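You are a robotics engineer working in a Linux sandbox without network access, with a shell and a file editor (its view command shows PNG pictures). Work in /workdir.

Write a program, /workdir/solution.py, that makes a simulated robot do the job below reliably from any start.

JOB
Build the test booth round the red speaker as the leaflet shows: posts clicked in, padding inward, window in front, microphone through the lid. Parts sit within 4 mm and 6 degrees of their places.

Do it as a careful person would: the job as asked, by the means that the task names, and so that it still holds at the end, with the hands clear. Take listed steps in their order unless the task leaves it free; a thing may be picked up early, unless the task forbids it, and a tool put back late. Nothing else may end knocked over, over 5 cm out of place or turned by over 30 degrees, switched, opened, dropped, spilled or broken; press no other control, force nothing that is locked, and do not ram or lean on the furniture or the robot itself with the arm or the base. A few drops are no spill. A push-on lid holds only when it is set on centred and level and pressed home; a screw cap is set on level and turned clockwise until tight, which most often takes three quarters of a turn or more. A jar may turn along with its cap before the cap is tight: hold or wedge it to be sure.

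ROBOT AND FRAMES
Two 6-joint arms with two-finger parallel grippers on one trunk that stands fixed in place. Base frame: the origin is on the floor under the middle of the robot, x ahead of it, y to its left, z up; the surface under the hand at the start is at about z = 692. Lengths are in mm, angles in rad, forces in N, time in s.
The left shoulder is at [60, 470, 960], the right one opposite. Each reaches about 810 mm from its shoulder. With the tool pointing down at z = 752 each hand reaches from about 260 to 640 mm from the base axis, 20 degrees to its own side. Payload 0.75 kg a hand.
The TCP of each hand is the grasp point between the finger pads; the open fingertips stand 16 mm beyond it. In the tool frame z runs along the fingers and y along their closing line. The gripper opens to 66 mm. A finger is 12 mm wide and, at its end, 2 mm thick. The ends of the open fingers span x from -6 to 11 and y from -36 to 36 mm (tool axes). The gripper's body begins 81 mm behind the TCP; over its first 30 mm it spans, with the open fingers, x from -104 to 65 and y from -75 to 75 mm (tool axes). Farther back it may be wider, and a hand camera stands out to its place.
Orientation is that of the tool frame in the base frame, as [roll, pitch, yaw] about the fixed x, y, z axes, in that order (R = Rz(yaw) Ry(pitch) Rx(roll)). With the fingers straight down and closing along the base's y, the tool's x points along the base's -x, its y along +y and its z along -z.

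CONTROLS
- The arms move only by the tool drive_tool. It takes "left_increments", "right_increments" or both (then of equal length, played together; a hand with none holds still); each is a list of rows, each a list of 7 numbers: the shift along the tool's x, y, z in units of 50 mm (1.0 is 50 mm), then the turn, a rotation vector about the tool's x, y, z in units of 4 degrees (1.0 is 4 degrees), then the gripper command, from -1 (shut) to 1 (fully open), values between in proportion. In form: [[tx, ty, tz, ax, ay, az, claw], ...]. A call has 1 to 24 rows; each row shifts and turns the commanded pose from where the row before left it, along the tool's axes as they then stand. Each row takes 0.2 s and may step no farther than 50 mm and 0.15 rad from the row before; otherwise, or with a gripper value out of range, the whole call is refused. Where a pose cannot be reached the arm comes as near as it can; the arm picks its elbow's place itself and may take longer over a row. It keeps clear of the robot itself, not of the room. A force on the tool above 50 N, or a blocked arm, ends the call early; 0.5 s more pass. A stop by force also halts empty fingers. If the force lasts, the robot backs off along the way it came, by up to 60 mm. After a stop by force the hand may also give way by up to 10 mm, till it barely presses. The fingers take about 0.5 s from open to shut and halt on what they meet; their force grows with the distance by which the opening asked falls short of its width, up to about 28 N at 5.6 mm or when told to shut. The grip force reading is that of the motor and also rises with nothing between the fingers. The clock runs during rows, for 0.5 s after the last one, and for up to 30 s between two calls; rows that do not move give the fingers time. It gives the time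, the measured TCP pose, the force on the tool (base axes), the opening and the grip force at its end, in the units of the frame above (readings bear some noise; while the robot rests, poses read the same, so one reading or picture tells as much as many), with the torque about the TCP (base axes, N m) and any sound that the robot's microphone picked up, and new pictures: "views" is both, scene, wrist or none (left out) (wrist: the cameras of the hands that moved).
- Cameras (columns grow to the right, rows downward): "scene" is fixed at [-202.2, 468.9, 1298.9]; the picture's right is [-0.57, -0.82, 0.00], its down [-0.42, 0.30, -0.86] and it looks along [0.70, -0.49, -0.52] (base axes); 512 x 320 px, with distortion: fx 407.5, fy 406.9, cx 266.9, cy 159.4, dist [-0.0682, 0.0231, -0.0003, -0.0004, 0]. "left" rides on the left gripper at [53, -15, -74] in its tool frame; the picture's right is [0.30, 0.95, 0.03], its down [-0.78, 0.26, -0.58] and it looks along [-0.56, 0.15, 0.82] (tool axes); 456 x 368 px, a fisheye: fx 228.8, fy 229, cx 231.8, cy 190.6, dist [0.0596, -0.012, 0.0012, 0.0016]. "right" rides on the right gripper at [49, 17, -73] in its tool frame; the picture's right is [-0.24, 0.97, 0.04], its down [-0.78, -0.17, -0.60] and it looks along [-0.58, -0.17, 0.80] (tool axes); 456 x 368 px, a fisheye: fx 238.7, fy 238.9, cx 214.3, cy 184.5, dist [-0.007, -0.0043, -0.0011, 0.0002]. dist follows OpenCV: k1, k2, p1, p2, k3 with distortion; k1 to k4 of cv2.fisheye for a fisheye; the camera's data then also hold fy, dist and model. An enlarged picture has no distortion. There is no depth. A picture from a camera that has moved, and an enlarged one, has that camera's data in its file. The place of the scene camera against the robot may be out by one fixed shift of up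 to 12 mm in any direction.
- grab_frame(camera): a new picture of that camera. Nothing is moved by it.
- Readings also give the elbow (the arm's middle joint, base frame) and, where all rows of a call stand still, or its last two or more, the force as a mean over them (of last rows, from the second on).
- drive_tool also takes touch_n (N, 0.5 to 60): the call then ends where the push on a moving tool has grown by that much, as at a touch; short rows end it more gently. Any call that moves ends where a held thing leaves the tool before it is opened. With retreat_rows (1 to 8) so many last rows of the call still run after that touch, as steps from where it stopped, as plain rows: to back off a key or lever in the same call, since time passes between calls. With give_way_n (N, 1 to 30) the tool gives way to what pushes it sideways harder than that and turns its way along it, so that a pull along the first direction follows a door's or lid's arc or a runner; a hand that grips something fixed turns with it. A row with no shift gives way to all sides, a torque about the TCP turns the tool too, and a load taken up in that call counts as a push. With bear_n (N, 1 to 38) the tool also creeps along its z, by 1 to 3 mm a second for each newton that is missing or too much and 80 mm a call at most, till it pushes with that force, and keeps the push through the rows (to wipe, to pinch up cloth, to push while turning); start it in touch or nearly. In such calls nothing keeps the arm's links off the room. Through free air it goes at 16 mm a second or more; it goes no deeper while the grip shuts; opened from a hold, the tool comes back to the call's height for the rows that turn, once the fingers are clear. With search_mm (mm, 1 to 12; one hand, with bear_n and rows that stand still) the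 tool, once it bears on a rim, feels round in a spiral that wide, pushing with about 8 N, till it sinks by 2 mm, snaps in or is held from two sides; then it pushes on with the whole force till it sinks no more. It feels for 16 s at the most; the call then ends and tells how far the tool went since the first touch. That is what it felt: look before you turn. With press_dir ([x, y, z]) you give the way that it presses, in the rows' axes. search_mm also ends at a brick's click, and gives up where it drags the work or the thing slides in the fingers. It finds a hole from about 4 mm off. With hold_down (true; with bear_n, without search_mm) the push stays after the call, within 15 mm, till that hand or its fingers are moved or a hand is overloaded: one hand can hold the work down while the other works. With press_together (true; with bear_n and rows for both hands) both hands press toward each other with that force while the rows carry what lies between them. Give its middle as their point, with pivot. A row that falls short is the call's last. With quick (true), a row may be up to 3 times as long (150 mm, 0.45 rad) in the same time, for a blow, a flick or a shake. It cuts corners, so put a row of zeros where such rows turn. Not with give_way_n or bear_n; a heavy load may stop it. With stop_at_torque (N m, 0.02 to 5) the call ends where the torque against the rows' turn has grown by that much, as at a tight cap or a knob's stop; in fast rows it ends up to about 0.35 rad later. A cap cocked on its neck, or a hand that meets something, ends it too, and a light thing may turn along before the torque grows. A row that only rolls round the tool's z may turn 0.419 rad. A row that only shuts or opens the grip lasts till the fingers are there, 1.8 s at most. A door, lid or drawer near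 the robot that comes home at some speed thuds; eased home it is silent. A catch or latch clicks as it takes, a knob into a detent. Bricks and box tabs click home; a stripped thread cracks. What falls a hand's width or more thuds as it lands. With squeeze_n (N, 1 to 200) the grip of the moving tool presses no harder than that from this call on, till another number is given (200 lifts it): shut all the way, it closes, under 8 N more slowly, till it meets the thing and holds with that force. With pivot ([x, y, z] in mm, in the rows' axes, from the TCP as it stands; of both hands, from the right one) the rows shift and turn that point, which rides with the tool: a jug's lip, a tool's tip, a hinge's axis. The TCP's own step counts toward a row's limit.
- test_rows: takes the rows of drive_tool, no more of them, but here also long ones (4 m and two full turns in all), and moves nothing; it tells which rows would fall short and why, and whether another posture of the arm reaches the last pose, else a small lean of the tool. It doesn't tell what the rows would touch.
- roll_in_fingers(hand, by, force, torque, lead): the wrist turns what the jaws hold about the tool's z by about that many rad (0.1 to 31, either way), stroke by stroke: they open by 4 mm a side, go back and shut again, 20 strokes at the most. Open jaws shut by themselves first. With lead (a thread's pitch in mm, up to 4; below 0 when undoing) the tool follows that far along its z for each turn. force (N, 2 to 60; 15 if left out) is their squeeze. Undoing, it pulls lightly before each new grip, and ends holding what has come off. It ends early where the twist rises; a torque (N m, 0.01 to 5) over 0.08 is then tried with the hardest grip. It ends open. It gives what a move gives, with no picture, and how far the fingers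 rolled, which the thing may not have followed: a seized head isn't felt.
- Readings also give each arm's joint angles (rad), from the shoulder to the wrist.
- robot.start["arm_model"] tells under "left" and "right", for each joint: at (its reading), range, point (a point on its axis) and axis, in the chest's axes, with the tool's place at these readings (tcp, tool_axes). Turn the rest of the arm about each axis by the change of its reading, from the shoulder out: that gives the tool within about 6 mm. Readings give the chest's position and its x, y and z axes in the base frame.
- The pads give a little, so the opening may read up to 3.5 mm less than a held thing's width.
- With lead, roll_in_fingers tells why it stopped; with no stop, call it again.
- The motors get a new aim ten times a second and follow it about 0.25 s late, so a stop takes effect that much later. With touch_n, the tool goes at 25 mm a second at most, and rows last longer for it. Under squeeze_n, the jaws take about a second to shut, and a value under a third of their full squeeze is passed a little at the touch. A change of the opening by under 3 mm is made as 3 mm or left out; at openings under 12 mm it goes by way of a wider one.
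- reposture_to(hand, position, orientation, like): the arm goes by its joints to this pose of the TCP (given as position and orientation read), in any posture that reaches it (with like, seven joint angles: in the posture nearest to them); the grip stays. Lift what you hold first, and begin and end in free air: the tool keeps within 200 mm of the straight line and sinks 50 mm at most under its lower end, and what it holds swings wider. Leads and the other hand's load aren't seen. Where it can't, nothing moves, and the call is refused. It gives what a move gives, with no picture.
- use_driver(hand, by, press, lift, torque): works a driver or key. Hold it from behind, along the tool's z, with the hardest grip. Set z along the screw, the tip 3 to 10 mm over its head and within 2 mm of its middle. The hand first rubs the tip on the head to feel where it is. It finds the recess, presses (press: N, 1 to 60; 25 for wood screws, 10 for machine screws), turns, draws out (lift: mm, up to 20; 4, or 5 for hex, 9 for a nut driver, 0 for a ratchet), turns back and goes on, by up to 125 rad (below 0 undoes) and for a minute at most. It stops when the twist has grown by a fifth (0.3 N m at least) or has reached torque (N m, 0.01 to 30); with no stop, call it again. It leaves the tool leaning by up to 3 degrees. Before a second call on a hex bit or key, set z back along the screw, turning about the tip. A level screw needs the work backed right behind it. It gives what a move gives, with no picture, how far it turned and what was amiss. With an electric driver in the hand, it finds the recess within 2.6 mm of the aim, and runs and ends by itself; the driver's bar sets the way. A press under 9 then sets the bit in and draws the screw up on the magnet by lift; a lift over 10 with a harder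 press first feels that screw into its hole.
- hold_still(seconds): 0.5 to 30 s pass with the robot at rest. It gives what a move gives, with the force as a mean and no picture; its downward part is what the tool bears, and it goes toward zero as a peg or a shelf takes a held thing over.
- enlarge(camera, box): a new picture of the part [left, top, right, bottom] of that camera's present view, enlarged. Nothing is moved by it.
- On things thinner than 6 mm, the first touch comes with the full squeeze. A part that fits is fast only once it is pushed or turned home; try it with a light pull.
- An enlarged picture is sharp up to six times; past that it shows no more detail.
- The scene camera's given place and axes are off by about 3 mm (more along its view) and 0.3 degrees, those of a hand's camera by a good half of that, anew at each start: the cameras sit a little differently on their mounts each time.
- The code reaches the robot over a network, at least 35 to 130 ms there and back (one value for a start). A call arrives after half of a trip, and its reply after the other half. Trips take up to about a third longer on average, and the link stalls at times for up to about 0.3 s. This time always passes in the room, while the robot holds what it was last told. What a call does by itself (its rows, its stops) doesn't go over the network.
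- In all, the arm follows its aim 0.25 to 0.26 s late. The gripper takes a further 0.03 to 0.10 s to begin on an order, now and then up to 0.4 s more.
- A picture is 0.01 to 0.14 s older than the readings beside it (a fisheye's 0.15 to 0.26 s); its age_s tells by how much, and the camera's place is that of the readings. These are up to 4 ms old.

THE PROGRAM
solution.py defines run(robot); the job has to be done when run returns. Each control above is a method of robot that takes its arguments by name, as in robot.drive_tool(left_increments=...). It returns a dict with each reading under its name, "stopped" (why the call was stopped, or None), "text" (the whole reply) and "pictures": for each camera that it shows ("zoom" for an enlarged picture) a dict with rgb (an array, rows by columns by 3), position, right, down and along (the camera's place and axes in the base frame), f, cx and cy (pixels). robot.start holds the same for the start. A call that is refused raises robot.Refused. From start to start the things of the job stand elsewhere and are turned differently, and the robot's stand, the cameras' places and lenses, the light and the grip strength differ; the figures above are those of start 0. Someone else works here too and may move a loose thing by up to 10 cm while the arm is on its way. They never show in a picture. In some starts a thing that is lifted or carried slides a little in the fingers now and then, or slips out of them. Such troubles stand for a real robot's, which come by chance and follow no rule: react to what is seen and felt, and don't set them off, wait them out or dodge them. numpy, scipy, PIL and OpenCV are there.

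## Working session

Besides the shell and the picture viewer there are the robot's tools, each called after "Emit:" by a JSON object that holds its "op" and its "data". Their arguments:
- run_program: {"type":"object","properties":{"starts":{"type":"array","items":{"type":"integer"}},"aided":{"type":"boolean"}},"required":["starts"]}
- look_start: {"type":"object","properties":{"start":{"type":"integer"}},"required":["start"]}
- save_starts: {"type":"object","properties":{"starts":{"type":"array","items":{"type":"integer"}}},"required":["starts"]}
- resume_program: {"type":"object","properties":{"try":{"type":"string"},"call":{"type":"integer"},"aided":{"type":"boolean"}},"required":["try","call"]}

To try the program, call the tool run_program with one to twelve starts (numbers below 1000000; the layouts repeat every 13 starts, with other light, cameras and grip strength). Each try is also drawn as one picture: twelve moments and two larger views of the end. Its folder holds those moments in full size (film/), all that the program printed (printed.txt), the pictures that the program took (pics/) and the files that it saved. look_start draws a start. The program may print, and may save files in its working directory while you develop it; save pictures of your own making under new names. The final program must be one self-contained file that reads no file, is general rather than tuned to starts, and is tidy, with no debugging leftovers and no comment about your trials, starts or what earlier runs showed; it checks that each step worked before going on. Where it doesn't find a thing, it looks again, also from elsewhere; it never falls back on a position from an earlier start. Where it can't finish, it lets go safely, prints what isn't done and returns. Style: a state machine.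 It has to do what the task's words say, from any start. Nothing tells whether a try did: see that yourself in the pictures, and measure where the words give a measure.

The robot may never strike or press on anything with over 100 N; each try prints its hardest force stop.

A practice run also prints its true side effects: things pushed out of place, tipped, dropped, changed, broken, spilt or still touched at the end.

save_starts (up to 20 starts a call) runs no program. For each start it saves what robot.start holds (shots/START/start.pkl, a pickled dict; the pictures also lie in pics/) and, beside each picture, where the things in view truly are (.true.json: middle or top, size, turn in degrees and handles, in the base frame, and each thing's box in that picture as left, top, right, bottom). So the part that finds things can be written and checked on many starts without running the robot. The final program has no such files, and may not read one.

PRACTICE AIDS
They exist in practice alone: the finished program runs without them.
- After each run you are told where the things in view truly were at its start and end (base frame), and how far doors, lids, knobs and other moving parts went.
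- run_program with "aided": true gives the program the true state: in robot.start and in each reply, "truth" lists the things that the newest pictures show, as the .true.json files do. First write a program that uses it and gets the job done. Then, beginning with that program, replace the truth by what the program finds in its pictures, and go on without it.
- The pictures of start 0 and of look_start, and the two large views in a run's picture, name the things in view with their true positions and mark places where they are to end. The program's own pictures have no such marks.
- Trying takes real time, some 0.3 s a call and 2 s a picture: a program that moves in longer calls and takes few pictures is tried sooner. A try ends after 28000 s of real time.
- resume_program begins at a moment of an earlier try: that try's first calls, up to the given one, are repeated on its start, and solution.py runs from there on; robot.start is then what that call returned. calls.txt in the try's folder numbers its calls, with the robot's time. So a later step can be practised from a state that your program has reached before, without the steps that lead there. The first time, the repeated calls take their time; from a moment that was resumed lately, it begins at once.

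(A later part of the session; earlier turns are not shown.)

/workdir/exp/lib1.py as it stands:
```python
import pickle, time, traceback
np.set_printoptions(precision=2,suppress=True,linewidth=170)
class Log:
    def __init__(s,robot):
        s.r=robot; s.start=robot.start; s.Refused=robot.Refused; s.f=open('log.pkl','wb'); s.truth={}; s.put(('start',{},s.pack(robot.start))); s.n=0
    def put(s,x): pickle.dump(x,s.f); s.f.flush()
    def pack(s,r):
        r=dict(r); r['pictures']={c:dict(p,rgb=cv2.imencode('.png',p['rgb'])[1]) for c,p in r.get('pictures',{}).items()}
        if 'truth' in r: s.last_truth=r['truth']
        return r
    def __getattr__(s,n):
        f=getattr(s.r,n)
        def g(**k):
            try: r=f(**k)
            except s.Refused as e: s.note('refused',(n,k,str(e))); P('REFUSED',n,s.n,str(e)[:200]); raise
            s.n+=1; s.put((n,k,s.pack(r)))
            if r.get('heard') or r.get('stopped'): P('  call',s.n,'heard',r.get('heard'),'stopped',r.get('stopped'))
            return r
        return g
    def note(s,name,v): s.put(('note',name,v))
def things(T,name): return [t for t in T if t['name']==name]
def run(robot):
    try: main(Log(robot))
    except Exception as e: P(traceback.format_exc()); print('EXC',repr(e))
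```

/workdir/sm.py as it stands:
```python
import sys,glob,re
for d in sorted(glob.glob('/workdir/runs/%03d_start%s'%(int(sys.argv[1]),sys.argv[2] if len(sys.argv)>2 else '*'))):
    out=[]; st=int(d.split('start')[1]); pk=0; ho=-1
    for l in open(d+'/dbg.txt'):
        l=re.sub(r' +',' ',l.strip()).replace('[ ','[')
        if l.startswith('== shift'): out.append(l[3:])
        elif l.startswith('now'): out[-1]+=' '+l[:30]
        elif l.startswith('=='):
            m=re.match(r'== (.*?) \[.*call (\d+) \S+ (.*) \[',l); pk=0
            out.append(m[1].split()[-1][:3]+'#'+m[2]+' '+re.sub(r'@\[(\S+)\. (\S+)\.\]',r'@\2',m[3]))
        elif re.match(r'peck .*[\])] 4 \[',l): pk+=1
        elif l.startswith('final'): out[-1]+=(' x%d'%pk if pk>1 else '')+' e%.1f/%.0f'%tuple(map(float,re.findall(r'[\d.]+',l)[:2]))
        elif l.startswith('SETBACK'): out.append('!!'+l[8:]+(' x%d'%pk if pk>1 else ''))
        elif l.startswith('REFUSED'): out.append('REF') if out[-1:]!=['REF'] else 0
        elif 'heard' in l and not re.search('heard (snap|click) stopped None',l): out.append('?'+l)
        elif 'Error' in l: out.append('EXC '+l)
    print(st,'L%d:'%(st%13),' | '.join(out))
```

```bash
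cd /workdir && python3 sm.py 22
```

```text
53 L1: blo#104 R30@10 x5 e1.2/1 | spe#194 R-10@32 e2.0/0 | pos#233 R0@72 e0.9/0 | pos#276 R0@72 e0.8/0 | pos#320 R0@72 x2 e0.7/0 | pos#374 R10@72 e0.8/0 | wal#417 R10@85 e0.5/0 | wal#468 R40@88 e0.6/1 | wal#516 R20@86 e1.0/1 | win#563 R10@73 e1.1/0 | lid#610 R0@25 e0.9/0 | mic#649 R-10@84 e1.8/0
54 L2: blo#107 R10@8 e0.4/1 | spe#144 R10@32 e2.1/0 | pos#184 L30@72 e1.6/2 | pos#223 L50@92 e0.8/0 | pos#260 R50@92 e0.5/0 | pos#298 L10@72 x4 e3.2/0 | !!the post is not in its place 373 x4 | pos#383 R10@72 | !!the post slipped 404 | pos#419 R10@72 | !!the base is not where it was 439 | ?call 448 heard None stopped stopped (right hand): the arm was blocked; the commanded pose is now the measured one | !!the right arm was stopped: stopped (right hand): the arm was blocked; the commanded pose is now the measured one 448 | ?call 458 heard None stopped stopped (right hand): the arm was blocked; the commanded pose is now the measured one | !!the right arm was stopped: stopped (right hand): the arm was blocked; the commanded pose is now the measured one 458 | ?call 463 heard None stopped stopped in row 4 (right hand): the force on the tool passed its limit at 50 N (the readings are from after the stop); the commanded pose is now the measured one | !!the right arm was stopped: stopped in row 4 (right hand): the force on the tool passed its limit at 50 N (the readings are from after the stop); the commanded pose is now the measured one 463 | ?call 468 heard None stopped stopped in row 4 (right hand): the force on the tool passed its limit at 50 N (the readings are from after the stop); the commanded pose is now the measured one | !!the right arm was stopped: stopped in row 4 (right hand): the force on the tool passed its limit at 50 N (the readings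 are from after the stop); the commanded pose is now the measured one 468 | ?call 473 heard None stopped stopped in row 6 (right hand): the force on the tool passed its limit at 50 N (the readings are from after the stop); the commanded pose is now the measured one | !!the right arm was stopped: stopped in row 6 (right hand): the force on the tool passed its limit at 50 N (the readings are from after the stop); the commanded pose is now the measured one 473 | ?call 478 heard None stopped stopped in row 3 (right hand): the force on the tool passed its limit at 50 N (the readings are from after the stop); the commanded pose is now the measured one | !!the right arm was stopped: stopped in row 3 (right hand): the force on the tool passed its limit at 50 N (the readings are from after the stop); the commanded pose is now the measured one 478 | ?call 483 heard None stopped stopped in row 4 (right hand): the force on the tool passed its limit at 50 N (the readings are from after the stop); the commanded pose is now the measured one | !!the right arm was stopped: stopped in row 4 (right hand): the force on the tool passed its limit at 50 N (the readings are from after the stop); the commanded pose is now the measured one 483
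55 L3: blo#112 R30@10 e1.2/0 | spe#152 R30@32 e5.3/0 | !!the speaker is not in its place 190 | spe#199 L30@32 e1.0/0 | pos#236 L10@72 e1.8/1 | pos#281 L30@92 e1.6/0 | pos#332 L30@72 e0.7/0 | pos#371 R40@92 e1.2/1 | pos#412 L0@72 x2 e6.2/1 | !!the post is not in its place 463 x2 | pos#474 L10@72 | !!the base is not where it was 495 | ?call 505 heard None stopped stopped (left hand): the arm was blocked; the commanded pose is now the measured one | !!the left arm was stopped: stopped (left hand): the arm was blocked; the commanded pose is now the measured one 505 | ?call 515 heard None stopped stopped in row 4 (left hand): the force on the tool passed its limit at 50 N (the readings are from after the stop); the commanded pose is now the measured one | !!the left arm was stopped: stopped in row 4 (left hand): the force on the tool passed its limit at 50 N (the readings are from after the stop); the commanded pose is now the measured one 515 | ?call 523 heard None stopped stopped in row 4 (left hand): the force on the tool passed its limit at 50 N (the readings are from after the stop); the commanded pose is now the measured one | !!the left arm was stopped: stopped in row 4 (left hand): the force on the tool passed its limit at 50 N (the readings are from after the stop); the commanded pose is now the measured one 523 | ?call 534 heard None stopped stopped in row 4 (left hand): the force on the tool passed its limit at 50 N (the readings are from after the stop); the commanded pose is now the measured one | !!the left arm was stopped: stopped in row 4 (left hand): the force on the tool passed its limit at 50 N (the readings are from after the stop); the commanded pose is now the measured one 534 | !!the base is nowhere to be seen 598 | !!the base is nowhere to be seen 661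 | !!the base is nowhere to be seen 708 | ?call 740 heard thud stopped stopped in row 9 (left hand): the held thing left the tool; the commanded pose is now the measured one | !!the left arm was stopped: stopped in row 9 (left hand): the held thing left the tool; the commanded pose is now the measured one 740
57 L5: blo#104 R10@8 e0.5/1 | spe#142 R10@32 e2.0/1 | pos#183 L40@92 e1.9/1 | pos#221 R50@72 x4 e0.7/0 | pos#292 R60@72 e0.5/0 | pos#336 R40@72 e0.6/0 | pos#375 L30@72 e0.8/0 | wal#416 L80@90 R20@86 e0.8/0 | wal#484 L70@90 R20@86 x2 e0.8/1 | shift rack window left [-1.32 0.01] 10.050393681382525 now [-3.94 -6.15 0.23] 6.06105 | shift base post left [-37.01 -16.5 ] -10.105045167963535 now [-9.67 0.07 -0.09] -0.5845 | wal#615 L50@89 R50@89 e1.2/0 | win#682 L60@78 R30@76 | !!the right arm does not reach 844 x4 x5 e0.7/0 | lid#926 R20@25 e0.7/0 | mic#967 R20@70 e1.9/1
58 L6: blo#103 R10@8 e0.7/1 | spe#140 R0@32 e0.6/0 | pos#181 L40@72 e1.7/0 | pos#222 R20@72 e0.8/0 | pos#261 R30@72 e0.7/0 | pos#302 R0@72 e0.7/0 | pos#343 L40@72 e0.5/1 | wal#387 L40@88 R50@89 e1.2/1 | wal#453 L60@90 R0@84 e0.7/1 | wal#524 L80@90 R20@86 e1.0/1 | win#594 R40@76 | !!the window does not show in the hand 624 | !!the window does not show in the hand 644 | !!the window does not show in the hand 659 | !!the window does not show in the hand 673 | !!the window does not show in the hand 686 | !!the window does not show in the hand 700 | !!the window does not show in the hand 713 | !!the window does not show in the hand 726 | !!the window does not show in the hand 739 | !!the window does not show in the hand 752
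59 L7: blo#105 R10@8 x2 e1.1/1 | spe#156 R10@32 e1.8/0 | pos#193 L40@92 x2 e0.8/0 | pos#241 L30@92 R70@32 e0.7/1 | pos#302 R40@92 e0.8/0 | pos#349 R30@72 e0.7/0 | wal#389 L80@90 R20@86 | !!the fingers missed the padded wall 400 | wal#417 L80@90 R20@86 e0.3/1 | wal#490 L70@90 R20@86 e0.5/0 | shift base post left [-36.61 -16.04] -19.969630816709792 now [-10.27 6.52 -0.12] -4.501 | shift base post left [-25.07 -23. ] -15.498689470430458 now [-12.26 7.66 0.26] -4.7752 | shift base post left [-23.08 -24.14] -15.224779231306247 now [-13.19 5.3 0.07] -6.33710 | shift base post left [-22.16 -21.78] -13.662890691462767 now [-14.44 2.39 0.58] -5.3688 | shift base post left [-20.91 -18.87] -14.631175164474953 now [-14.27 8.94 -0.01] -94.94 | wal#714 L70@90 R20@86 | !!the padded wall does not go in 906 x15 | !!the padded wall does not go in 1075 x30 x31 e0.7/0 | !!the padded wall is not in its place 1141 x31
63 L11: blo#107 R10@8 e0.8/1 | spe#147 R0@32 e1.5/0 | pos#185 R50@72 e0.7/1 | pos#225 R10@72 e0.7/0 | pos#266 R20@72 e0.9/0 | pos#306 R60@92 L-140@12 R10@72 e1.1/1 | wal#388 R50@89 e0.6/0 | wal#435 L60@90 R0@84 | !!the fingers missed the padded wall 464 e0.7/1 | wal#533 L60@90 R0@84 e1.0/1 | win#603 R30@76 e0.8/0 | lid#651 R0@25 e1.0/0 | mic#690 R0@70 e2.2/0
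64 L12: blo#117 R10@8 x2 e0.8/0 | spe#164 R0@32 e2.3/1 | pos#201 R70@92 e1.5/0 | pos#241 R40@72 x2 e1.3/0 | pos#292 R30@72 e1.3/0 | pos#330 R10@72 e0.9/0 | wal#369 R50@89 e0.7/1 | wal#417 L60@90 R0@84 e1.4/0 | wal#487 L80@90 R20@86 e0.9/0 | win#557 R40@76 | !!the window does not show in the hand 595 x2 e0.8/1 | lid#641 R0@25 e1.3/0 | mic#680 R10@84 | !!the microphone does not show in its place 724 | mic#737 R10@84 e3.7/1 | !!the microphone is not in its place 781 | mic#789 R10@84 | !!the microphone does not go in 1108 x15 x19 e4.2/1 | !!the microphone is not in its place 1206 x19 | mic#1214 R10@84 | !!the microphone does not go in 1559 x15 | !!the microphone does not go in 1898 x30 | !!the microphone does not go in 2244 x45 x46 e0.6/0 | !!the microphone is not in its place 2280 x46
```

```bash
cd /workdir && ls && wc -l src/*.py exp/*.py && cat mk.sh build.py sm.py
```

```text
build.py
cal2.pkl
dev.py
ed.py
exp
jobs
layouts.pkl
mk.sh
old
pics
replay.py
runs
shots
show_true.py
sm.py
solution.py
src
start0
tile.py
v
    88 src/a_geom.py
    48 src/b_picture.py
   229 src/c_shapes.py
   112 src/d_belief.py
   245 src/e_fit.py
    74 src/f_chain.py
   248 src/g_arm.py
   126 src/h_parts.py
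   123 src/i_space.py
   219 src/j_plan.py
   172 src/k_sight.py
   317 src/l_seek.py
   173 src/m_hands.py
   192 src/n_job.py
    16 exp/a4.py
    17 exp/a5.py
    21 exp/a6.py
    19 exp/a7.py
    53 exp/bundle.py
    20 exp/cal.py
     5 exp/e10.py
     2 exp/e11.py
    27 exp/e2.py
    40 exp/e3.py
    32 exp/e4.py
    17 exp/e5.py
    14 exp/e6.py
    26 exp/e7.py
    36 exp/e8.py
    16 exp/e9.py
    17 exp/err.py
    43 exp/err2.py
    24 exp/joints.py
    20 exp/lag.py
    18 exp/lag2.py
    20 exp/lay.py
     0 exp/laydata.py
    16 exp/leaf.py
    52 exp/lib0.py
    24 exp/lib1.py
    51 exp/lib2.py
    35 exp/lib3.py
    11 exp/moves.py
    15 exp/p1.py
     8 exp/p2.py
    16 exp/p3.py
    11 exp/p4.py
    11 exp/p5.py
    19 exp/plan2.py
    26 exp/plan3.py
    14 exp/plan_test.py
    24 exp/pnp0.py
    24 exp/reach.py
    17 exp/stiff.py
    19 exp/sw1.py
    20 exp/sw2.py
    14 exp/sync.py
    27 exp/t1.py
  3323 total
cd /workdir && python3 build.py exp/lib1.py exp/lib2.py exp/lib3.py exp/laydata.py exp/${1:-e11}.py
import sys,glob
src=''.join(open(f).read().rstrip('\n')+'\n' for f in sorted(glob.glob('/workdir/src/[a-z]_*.py')))
for f in sys.argv[1:]: src+='\n\n'+open(f).read()
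open('/workdir/solution.py','w').write(src); compile(src,'s','exec'); print(len(src.splitlines()),'lines')
import sys,glob,re
for d in sorted(glob.glob('/workdir/runs/%03d_start%s'%(int(sys.argv[1]),sys.argv[2] if len(sys.argv)>2 else '*'))):
    out=[]; st=int(d.split('start')[1]); pk=0; ho=-1
    for l in open(d+'/dbg.txt'):
        l=re.sub(r' +',' ',l.strip()).replace('[ ','[')
        if l.startswith('== shift'): out.append(l[3:])
        elif l.startswith('now'): out[-1]+=' '+l[:30]
        elif l.startswith('=='):
            m=re.match(r'== (.*?) \[.*call (\d+) \S+ (.*) \[',l); pk=0
            out.append(m[1].split()[-1][:3]+'#'+m[2]+' '+re.sub(r'@\[(\S+)\. (\S+)\.\]',r'@\2',m[3]))
        elif re.match(r'peck .*[\])] 4 \[',l): pk+=1
        elif l.startswith('final'): out[-1]+=(' x%d'%pk if pk>1 else '')+' e%.1f/%.0f'%tuple(map(float,re.findall(r'[\d.]+',l)[:2]))
        elif l.startswith('SETBACK'): out.append('!!'+l[8:]+(' x%d'%pk if pk>1 else ''))
        elif l.startswith('REFUSED'): out.append('REF') if out[-1:]!=['REF'] else 0
        elif 'heard' in l and not re.search('heard (snap|click) stopped None',l): out.append('?'+l)
        elif 'Error' in l: out.append('EXC '+l)
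    print(st,'L%d:'%(st%13),' | '.join(out))
```

```bash
cd /workdir && cat src/n_job.py
```

```text
# ---------------------------------------------------------------- the job

class Job:
    """The state machine: each state is a method that does one step, checks it and gives the next state."""

    PATIENCE = 7     # setbacks in a row before the job is given up

    def __init__(self, robot):
        self.bench = Bench(robot)
        self.arms, self.scout, self.fingers = self.bench.arms, Scout(self.bench), Fingers(self.bench)
        self.refused = robot.Refused
        self.base = self.plan = self.shifting = None
        self.parts, self.places, self.lost = [], [], []
        self.setbacks = self.most_placed = 0

    def run(self):
        state = self.survey
        while state is not None:
            try:
                state = state()
            except (Setback, self.refused) as setback:
                print(f"Setback: {setback}")
                P('SETBACK', setback, self.arms[0].robot.n)
                self.setbacks += 1
                if getattr(setback, "lost", None) not in self.lost + [None]:
                    self.lost.append(setback.lost)
                state = self.recover if self.setbacks < self.PATIENCE + 3 else self.finish

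    def survey(self):
        for arm in self.arms:
            arm.relax()
        self.bench.park(*self.arms)
        self.base = self.scout.survey()
        compare(self.bench)
        found = [thing for thing in self.bench.things if isinstance(thing, Part)]
        for part in found:
            part.origin = Place(part.kind, part.parent, part.seat, part.local)
        self.parts = [part for part in found if part.kind.grasps]
        self.places = booth_places(self.base)
        return self.choose

    def _open_places(self):
        return [place for place in self.places if not any(place.holds(part) for part in self.parts)]

    def _plans(self, places):
        """Plans that share the loose parts of one kind out over these places."""
        parts = [part for part in self.parts if part.kind is places[0].kind and not any(p.holds(part) for p in self.places)]
        plans = [[Planner(self.arms, self.bench.things, part, place).plan() for place in places] for part in parts]
        pairs = linear_sum_assignment([[min(plan.cost, 30) for plan in row] for row in plans])
        plans = [plans[i][j] for i, j in zip(*pairs)]
        empty = [place for place in places if place.kind is POST and not any(place.is_under(part) for part in parts)]
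        return [plan.or_by_way_of(empty) for plan in plans
                if not any(plan.place.is_under(part) for part in parts if part is not plan.part)]

    def choose(self):
        """Picks the next part in the leaflet's order."""
        places = self._open_places()
        if len(self.places) - len(places) > self.most_placed:
            self.setbacks, self.most_placed = 0, len(self.places) - len(places)
        if not places:
            return self.inspect
        if self.setbacks >= self.PATIENCE:
            return self.finish
        plans = self._plans([place for place in places if place.kind is places[0].kind])
        self.plan = plan = max(finite(plans), default=plans[0],
                               key=lambda plan: plan.cost - plan.holds[-1].cost - plan.holds[0].cost)
        for stand, hardship in ((plan.part.parent, Planner.easiest_taking), (self.base, Planner.easiest_placing)):
            self.shifting = Shift(plan, stand, hardship)
            if self.shifting.hold is not None:
                return self.shift
        if not plan.holds:
            raise Setback(f"there is no way to bring the {plan.kind.name} to its place", plan.part)
        P('==', self.plan.kind.name, self.plan.place.seat, 'call', self.arms[0].robot.n, describe(self.plan), self.bench.belief.size.local[:2])
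        return self.take

    def shift(self):
        """Draws the rack or the base a little nearer."""
        shift = self.shifting
        P('== shift', shift.stand.kind.name, shift.handle.kind.name, shift.hold.arm.side, (shift.motion @ shift.stand.world() - shift.stand.world())[:2, 3], yaw_of(shift.motion) / DEG)
        self.setbacks += 1
        self.bench.park(shift.hold.arm.other)
        self.fingers.drag(shift.handle, shift.hold, shift.motion)
        self.scout.find_again(shift.stand)
        P(' now', (shift.stand.world() - shift.stand.origin.world())[:3, 3], yaw_of(shift.stand.world() @ inv(shift.stand.origin.world())) / DEG)
        return self.choose

    def take(self):
        self.bench.park(self.plan.holds[0].arm.other)
        self.fingers.take(self.plan.part, self.plan.holds[0])
        return self.carry

    def carry(self):
        """Decides how the part goes on from the hold it is in; once the job is given up, it goes back."""
        part = self.plan.part
        for place in [self.plan.place] * (self.setbacks < self.PATIENCE) + [part.origin]:
            plan = self.plan.anew(place).plan()
            P(' then', describe(plan))
            if plan.holds:
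                plan.stopover, self.plan = self.plan.stopover, plan
                return self.insert if len(plan.holds) == 1 else self.hand_over
        raise Setback(f"there is no way on with the {part.kind.name} as it is held")

    def hand_over(self):
        part, hold = self.plan.part, self.plan.holds[1]
        self.bench.park(hold.arm)
        self.bench.reach(hold.arm.other, hold.meeting @ inv(part.local))
        self.fingers.take(part, hold)
        return self.carry

    def insert(self):
        part, place, hold = self.plan.part, self.plan.place, self.plan.holds[0]
        turn = self.plan.placing(hold.arm, hold.grasp, hold.tool)[1]
        force = 0 if self.plan.stopover or place is part.origin else part.kind.press
        self.bench.park(hold.arm.other)
        Insertion(self.bench, hold.arm, place, turn, force).run()
        part.put(place.stand, place.local @ inv(place.world()) @ part.world(), (1, 1, 2, 1, 1, 1.5), place.seat)
        self.fingers.let_go(hold.arm)
        return self.check

    def check(self):
        """Sees whether the part sits in its place now that the fingers are off it."""
        part, place = self.plan.part, self.plan.place
        if not self.bench.sight(part, self.arms, (0, 2)):
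            raise Setback(f"the {part.kind.name} does not show in its place", part)
        P(' final', np.array(place.error(part)), (inv(place.world()) @ part.world())[:3, 3])
        if place not in self.places or not (place.is_under(part) if self.plan.stopover else place.holds(part)):
            raise Setback(f"the {part.kind.name} is not in its place")
        return self.choose

    def inspect(self):
        """A last look at the whole booth, with the hands clear of it."""
        self.bench.park(*self.arms)
        self.scout.find_again(self.base)
        return self.choose if self._open_places() else self.finish

    def recover(self):
        """Frees the hands, finds out what they hold and looks for what has gone astray."""
        bench = self.bench
        for arm in self.arms:
            arm.grip(arm.opening)
            if arm.load is not None and not arm.holds():
                if arm.load.parent is arm.hand:
                    self._note_dropped(arm.load)
                arm.load = None
            if arm.load is None or arm.load.parent is not arm.hand:
                arm.load = None
                arm.relax()
                arm.grip(max(arm.opening, arm.width + 12))
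                bench.back_off(arm, -arm.hand.world()[:3, 2], BACK)
        holder = next((arm for arm in self.arms if arm.load is not None), None)
        for arm in self.arms:
            bench.back_off(arm, Z, 130)
        if not self.places:
            return self.survey
        while self.lost:
            if not isinstance(self.lost[-1].parent, Hand):
                self.scout.find_again(self.lost[-1])
            self.lost.pop()
        if holder is None:
            return self.choose
        self.scout.find_in_hand(holder)
        return self.carry

    def _note_dropped(self, part):
        """Expects a part that has left the fingers to be straight below, in a place if there is one."""
        spot = part.at()
        place = min(part.origin, self.plan.place, key=lambda place: norm((place.world()[:3, 3] - spot)[:2]))
        if norm((place.world()[:3, 3] - spot)[:2]) < 25:
            part.put(place.stand, place.local, (2, 2, 2, 1.5, 1.5, 3), place.seat)
        else:
            self.bench.stand_at(part, spot * (1, 1, 0), about_z(yaw_of(part.world())))
            part.doubt((4, 4, 1, 1, 1, 5), afresh=True)
        self.lost.append(part)

    def finish(self):
        """Lets go, takes the hands clear and tells what is not done."""
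        for arm in self.arms:
            try:
                if arm.load is not None:
                    self.bench.lower(arm)
                    self.fingers.let_go(arm, 20)
                self.bench.park(arm)
            except (Setback, self.refused) as setback:
                print(f"The {arm.side} hand may not be clear: {setback}")
        missing = [place.kind.name for place in self._open_places()] if self.places else ["the whole booth"]
        print("Not done: " + ", ".join(missing) + "." if missing else "The booth is built.")


def run(robot):
    Job(robot).run()
```

```bash
cd /workdir && cat src/m_hands.py
```

```text
# ---------------------------------------------------------------- handling the parts

class Fingers:
    """Takes parts from where they stand or from the other hand, and lets them go."""

    def __init__(self, bench):
        self.bench = bench

    def grasp(self, part, hold):
        """Closes the fingers on the part; gives its pose in the hand."""
        arm, bench = hold.arm, self.bench

        def goal(back=0.0):
            return part.world() @ hold.approach @ pose(-Z * back)

        arm.grip(opening_for(part, hold.grasp))
        bench.reach(arm, goal(BACK))
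        if not bench.sight(part, [arm], (1, 4)):
            raise Setback(f"the {part.kind.name} is not where it was", part)
        arm.glide(goal(BACK - 8))
        arm.glide(goal(hold.grasp.bite + 16))
        if not bench.sight(part, [arm], (0.3, 2), 0.4):
            raise Setback(f"the {part.kind.name} is not before the fingers", part)
        arm.glide(goal(), 9)
        for _ in range(2):
            if stride_between(arm.hand.world(), goal(), 60) > 1.4:
                arm.step(goal())
        P('   grasp', (inv(goal()) @ arm.hand.world())[:3, 3])
        if stride_between(arm.hand.world(), goal(), 60) > 5:
            raise Setback(f"the fingers do not get round the {part.kind.name}", part)
        aside = (inv(arm.hand.world()) @ goal())[:3, 3] * (1, 0, 1)
        arm.grip(0)
        if not hold.grasp.fits(arm.width, part.scale):
            raise Setback(f"the fingers missed the {part.kind.name}", part)
        return pose(aside) @ inv(hold.tool)

    def let_go(self, arm, wider=9.0):
        arm.load = None
        arm.relax()
        arm.grip(arm.width + wider)
        arm.glide(arm.hand.world() @ pose(-Z * BACK))

    def take(self, part, hold):
        arm, stand, rise = hold.arm, part.parent, part.rise()
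        askew = stride_between(hold.tool, hold.approach, 10)
        part.put(arm.hand, self.grasp(part, hold), np.add((1, 0.4, 1, 0.5, 1.5, 0.5), askew), about=hold.tool)
        arm.load, arm.grasp, part.pressed = part, hold.grasp, False
        if arm.other.load is part:
            self.let_go(arm.other, 25)
        else:
            arm.glide(shifted(arm.hand.world(), Z * (rise + 8)), 12, free=False)
            self.bench.loosen(stand, 1)
        if not arm.holds():
            raise Setback(f"the {part.kind.name} slipped")
        self.bench.sight(part, [arm], (0.3, 2, 6))

    def drag(self, part, hold, motion):
        """Slides a stand over the table by a part that sits in it, aiming ahead by as much as friction holds it back."""
        arm, stand = hold.arm, part.parent
        self.grasp(part, hold)
        start, lead = arm.hand.world(), np.zeros(3)
        count = math.ceil(stride_between(start, motion @ start, 150) / 6)
        for share in np.minimum(np.arange(1, count + 3) / count, 1):
            wanted = between(start, motion @ start, share)
            arm.step(shifted(wanted, lead - Z), free=False)
            lead = np.clip(lead + 0.6 * (wanted - arm.hand.world())[:3, 3] * (1, 1, 0), -25, 25)
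            P('   drag', (wanted - arm.hand.world())[:3, 3], lead, yaw_of(arm.hand.world() @ inv(start)) / DEG, arm.force)
        frame = arm.hand.world() @ inv(start) @ stand.world()
        stand.local = stand.local @ inv(stand.world()) @ upright((*frame[:2, 3], stand.at()[2]), yaw_of(frame))
        self.bench.loosen(stand, 4)
        self.let_go(arm)


class Insertion:
    """Lines a held part up over its place, feels it in, slides it down and presses it home."""

    # Where a part that does not go in is tried next, in mm from the middle of its place.
    NUDGES = [(0, 0)] * 3 + [*circle(0.7, 5), (0, 0), *circle(1.4, 6)]

    def __init__(self, bench, arm, place, turn, force):
        self.bench, self.arm, self.part, self.place, self.turn, self.force = bench, arm, arm.load, place, turn, force
        self.travel, self.nudge = self.part.kind.travel * self.part.scale[2], (0, 0)
        self.feet = self.part.shape.corners()[::2] * (1, 1, 0) * self.part.scale

    def _goal(self, height):
        return self.place.world() @ pose((*self.nudge, height)) @ self.turn @ inv(self.part.local)

    def _heights(self):
        return apply(inv(self.place.world()) @ self.part.world(), self.feet)[:, 2]

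    def _watch(self):
        """Brings the other hand's camera to where it sees the mouth of the place across the first camera's view."""
        mouth = apply(self.place.world() @ self.turn, self.feet + Z * (self.travel + 3))
        self.bench.watch(self.arm.other, mouth, outline(self.place.stand)[1::2])

    def _look(self):
        """Finds the booth and the held part anew with both hands' cameras."""
        bench, stand = self.bench, self.place.stand
        if not self.arm.holds():
            raise Setback(f"the {self.part.kind.name} slipped")
        points = np.concatenate([outline(stand), outline(self.part)])
        pictures = [arm.camera.close_up(points) for arm in bench.arms]
        if not bench.locate([stand] + bench.company(stand), pictures, (0.4, 3)):
            raise Setback(f"the {stand.kind.name} is not where it was", stand)
        if not bench.locate([self.part], pictures, (0.3, 2, 6), 0.5):
            raise Setback(f"the {self.part.kind.name} does not show in the hand")
        P('   seen', offs(self.part, self.place, self.turn), self._heights())

    def _line_up(self):
        """Comes down in short steps, so that every joint trails its aim the way it is expected to."""
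        for _ in range(3):
            for above in (11, 7.5, 4):
                self.arm.glide(self._goal(self.travel + above))
            if norm((self.arm.hand.world() - self._goal(0))[:2, 3]) < 1.3:
                break

    def _enter(self):
        for below in (4, 7):
            self.arm.step(self._goal(self.travel - below), free=False)
            P('   peck', self.nudge, below, offs(self.part, self.place, self.turn), round(self.travel, 1), self.arm.force)
            if self._heights().max() < max(self.travel - 3, 2):
                break
        self._look()
        return self._heights().max() < max(self.travel - 2.2, 2.6)

    def _slide(self):
        """Goes down as far as light pushes take it; tells whether the part is well in."""
        while self._heights().mean() > 3:
            before = self._heights().mean()
            self.arm.step(self._goal(max(before - 14, -1)), free=False)
            P('   down', offs(self.part, self.place, self.turn), self.arm.force)
            for force in (3, 7):
                if self._heights().mean() > max(before - 2, 3):
                    self.arm.press(self._goal(self._heights().mean()), (force - 2, force))
                    P('   push', offs(self.part, self.place, self.turn), self.arm.force)
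            if self._heights().mean() > before - 2:
                break
        return self._heights().mean() < max(3.5, 0.4 * self.travel)

    def _press(self):
        """Pushes harder and harder until it clicks or has had all it may; tells whether the part is home."""
        arm = self.arm
        for force in np.arange(6, self.force + 1, 8):
            if arm.clicked:
                break
            arm.press(self._goal(self._heights().mean()), (force - 5, force - 2.5, force))
            P('   press', force, offs(self.part, self.place, self.turn), arm.force, arm.clicked)
        arm.relax()
        if not arm.clicked:
            self._look()
        return arm.clicked or self._heights().max() < (2.5 if self.force else 4)

    def run(self):
        """A part with a shallow place is left on it after a few tries, as it lies safely there."""
        arm, shallow = self.arm, self.travel < 8
        self.bench.reach(arm, self._goal(self.travel + HOVER))
        self._watch()
        self._look()
        arm.clicked = False
        for self.nudge in self.NUDGES[:4 if shallow else None]:
            self._line_up()
            if self._enter() and self._slide() and self._press():
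                self.part.pressed = self.force > 0
                return
            arm.glide(self._goal(self.travel + HOVER), 25, free=False)
            self._look()
        if not shallow:
            raise Setback(f"the {self.part.kind.name} does not go in")
        self.nudge = 0, 0
        self._line_up()
        self._enter()
```

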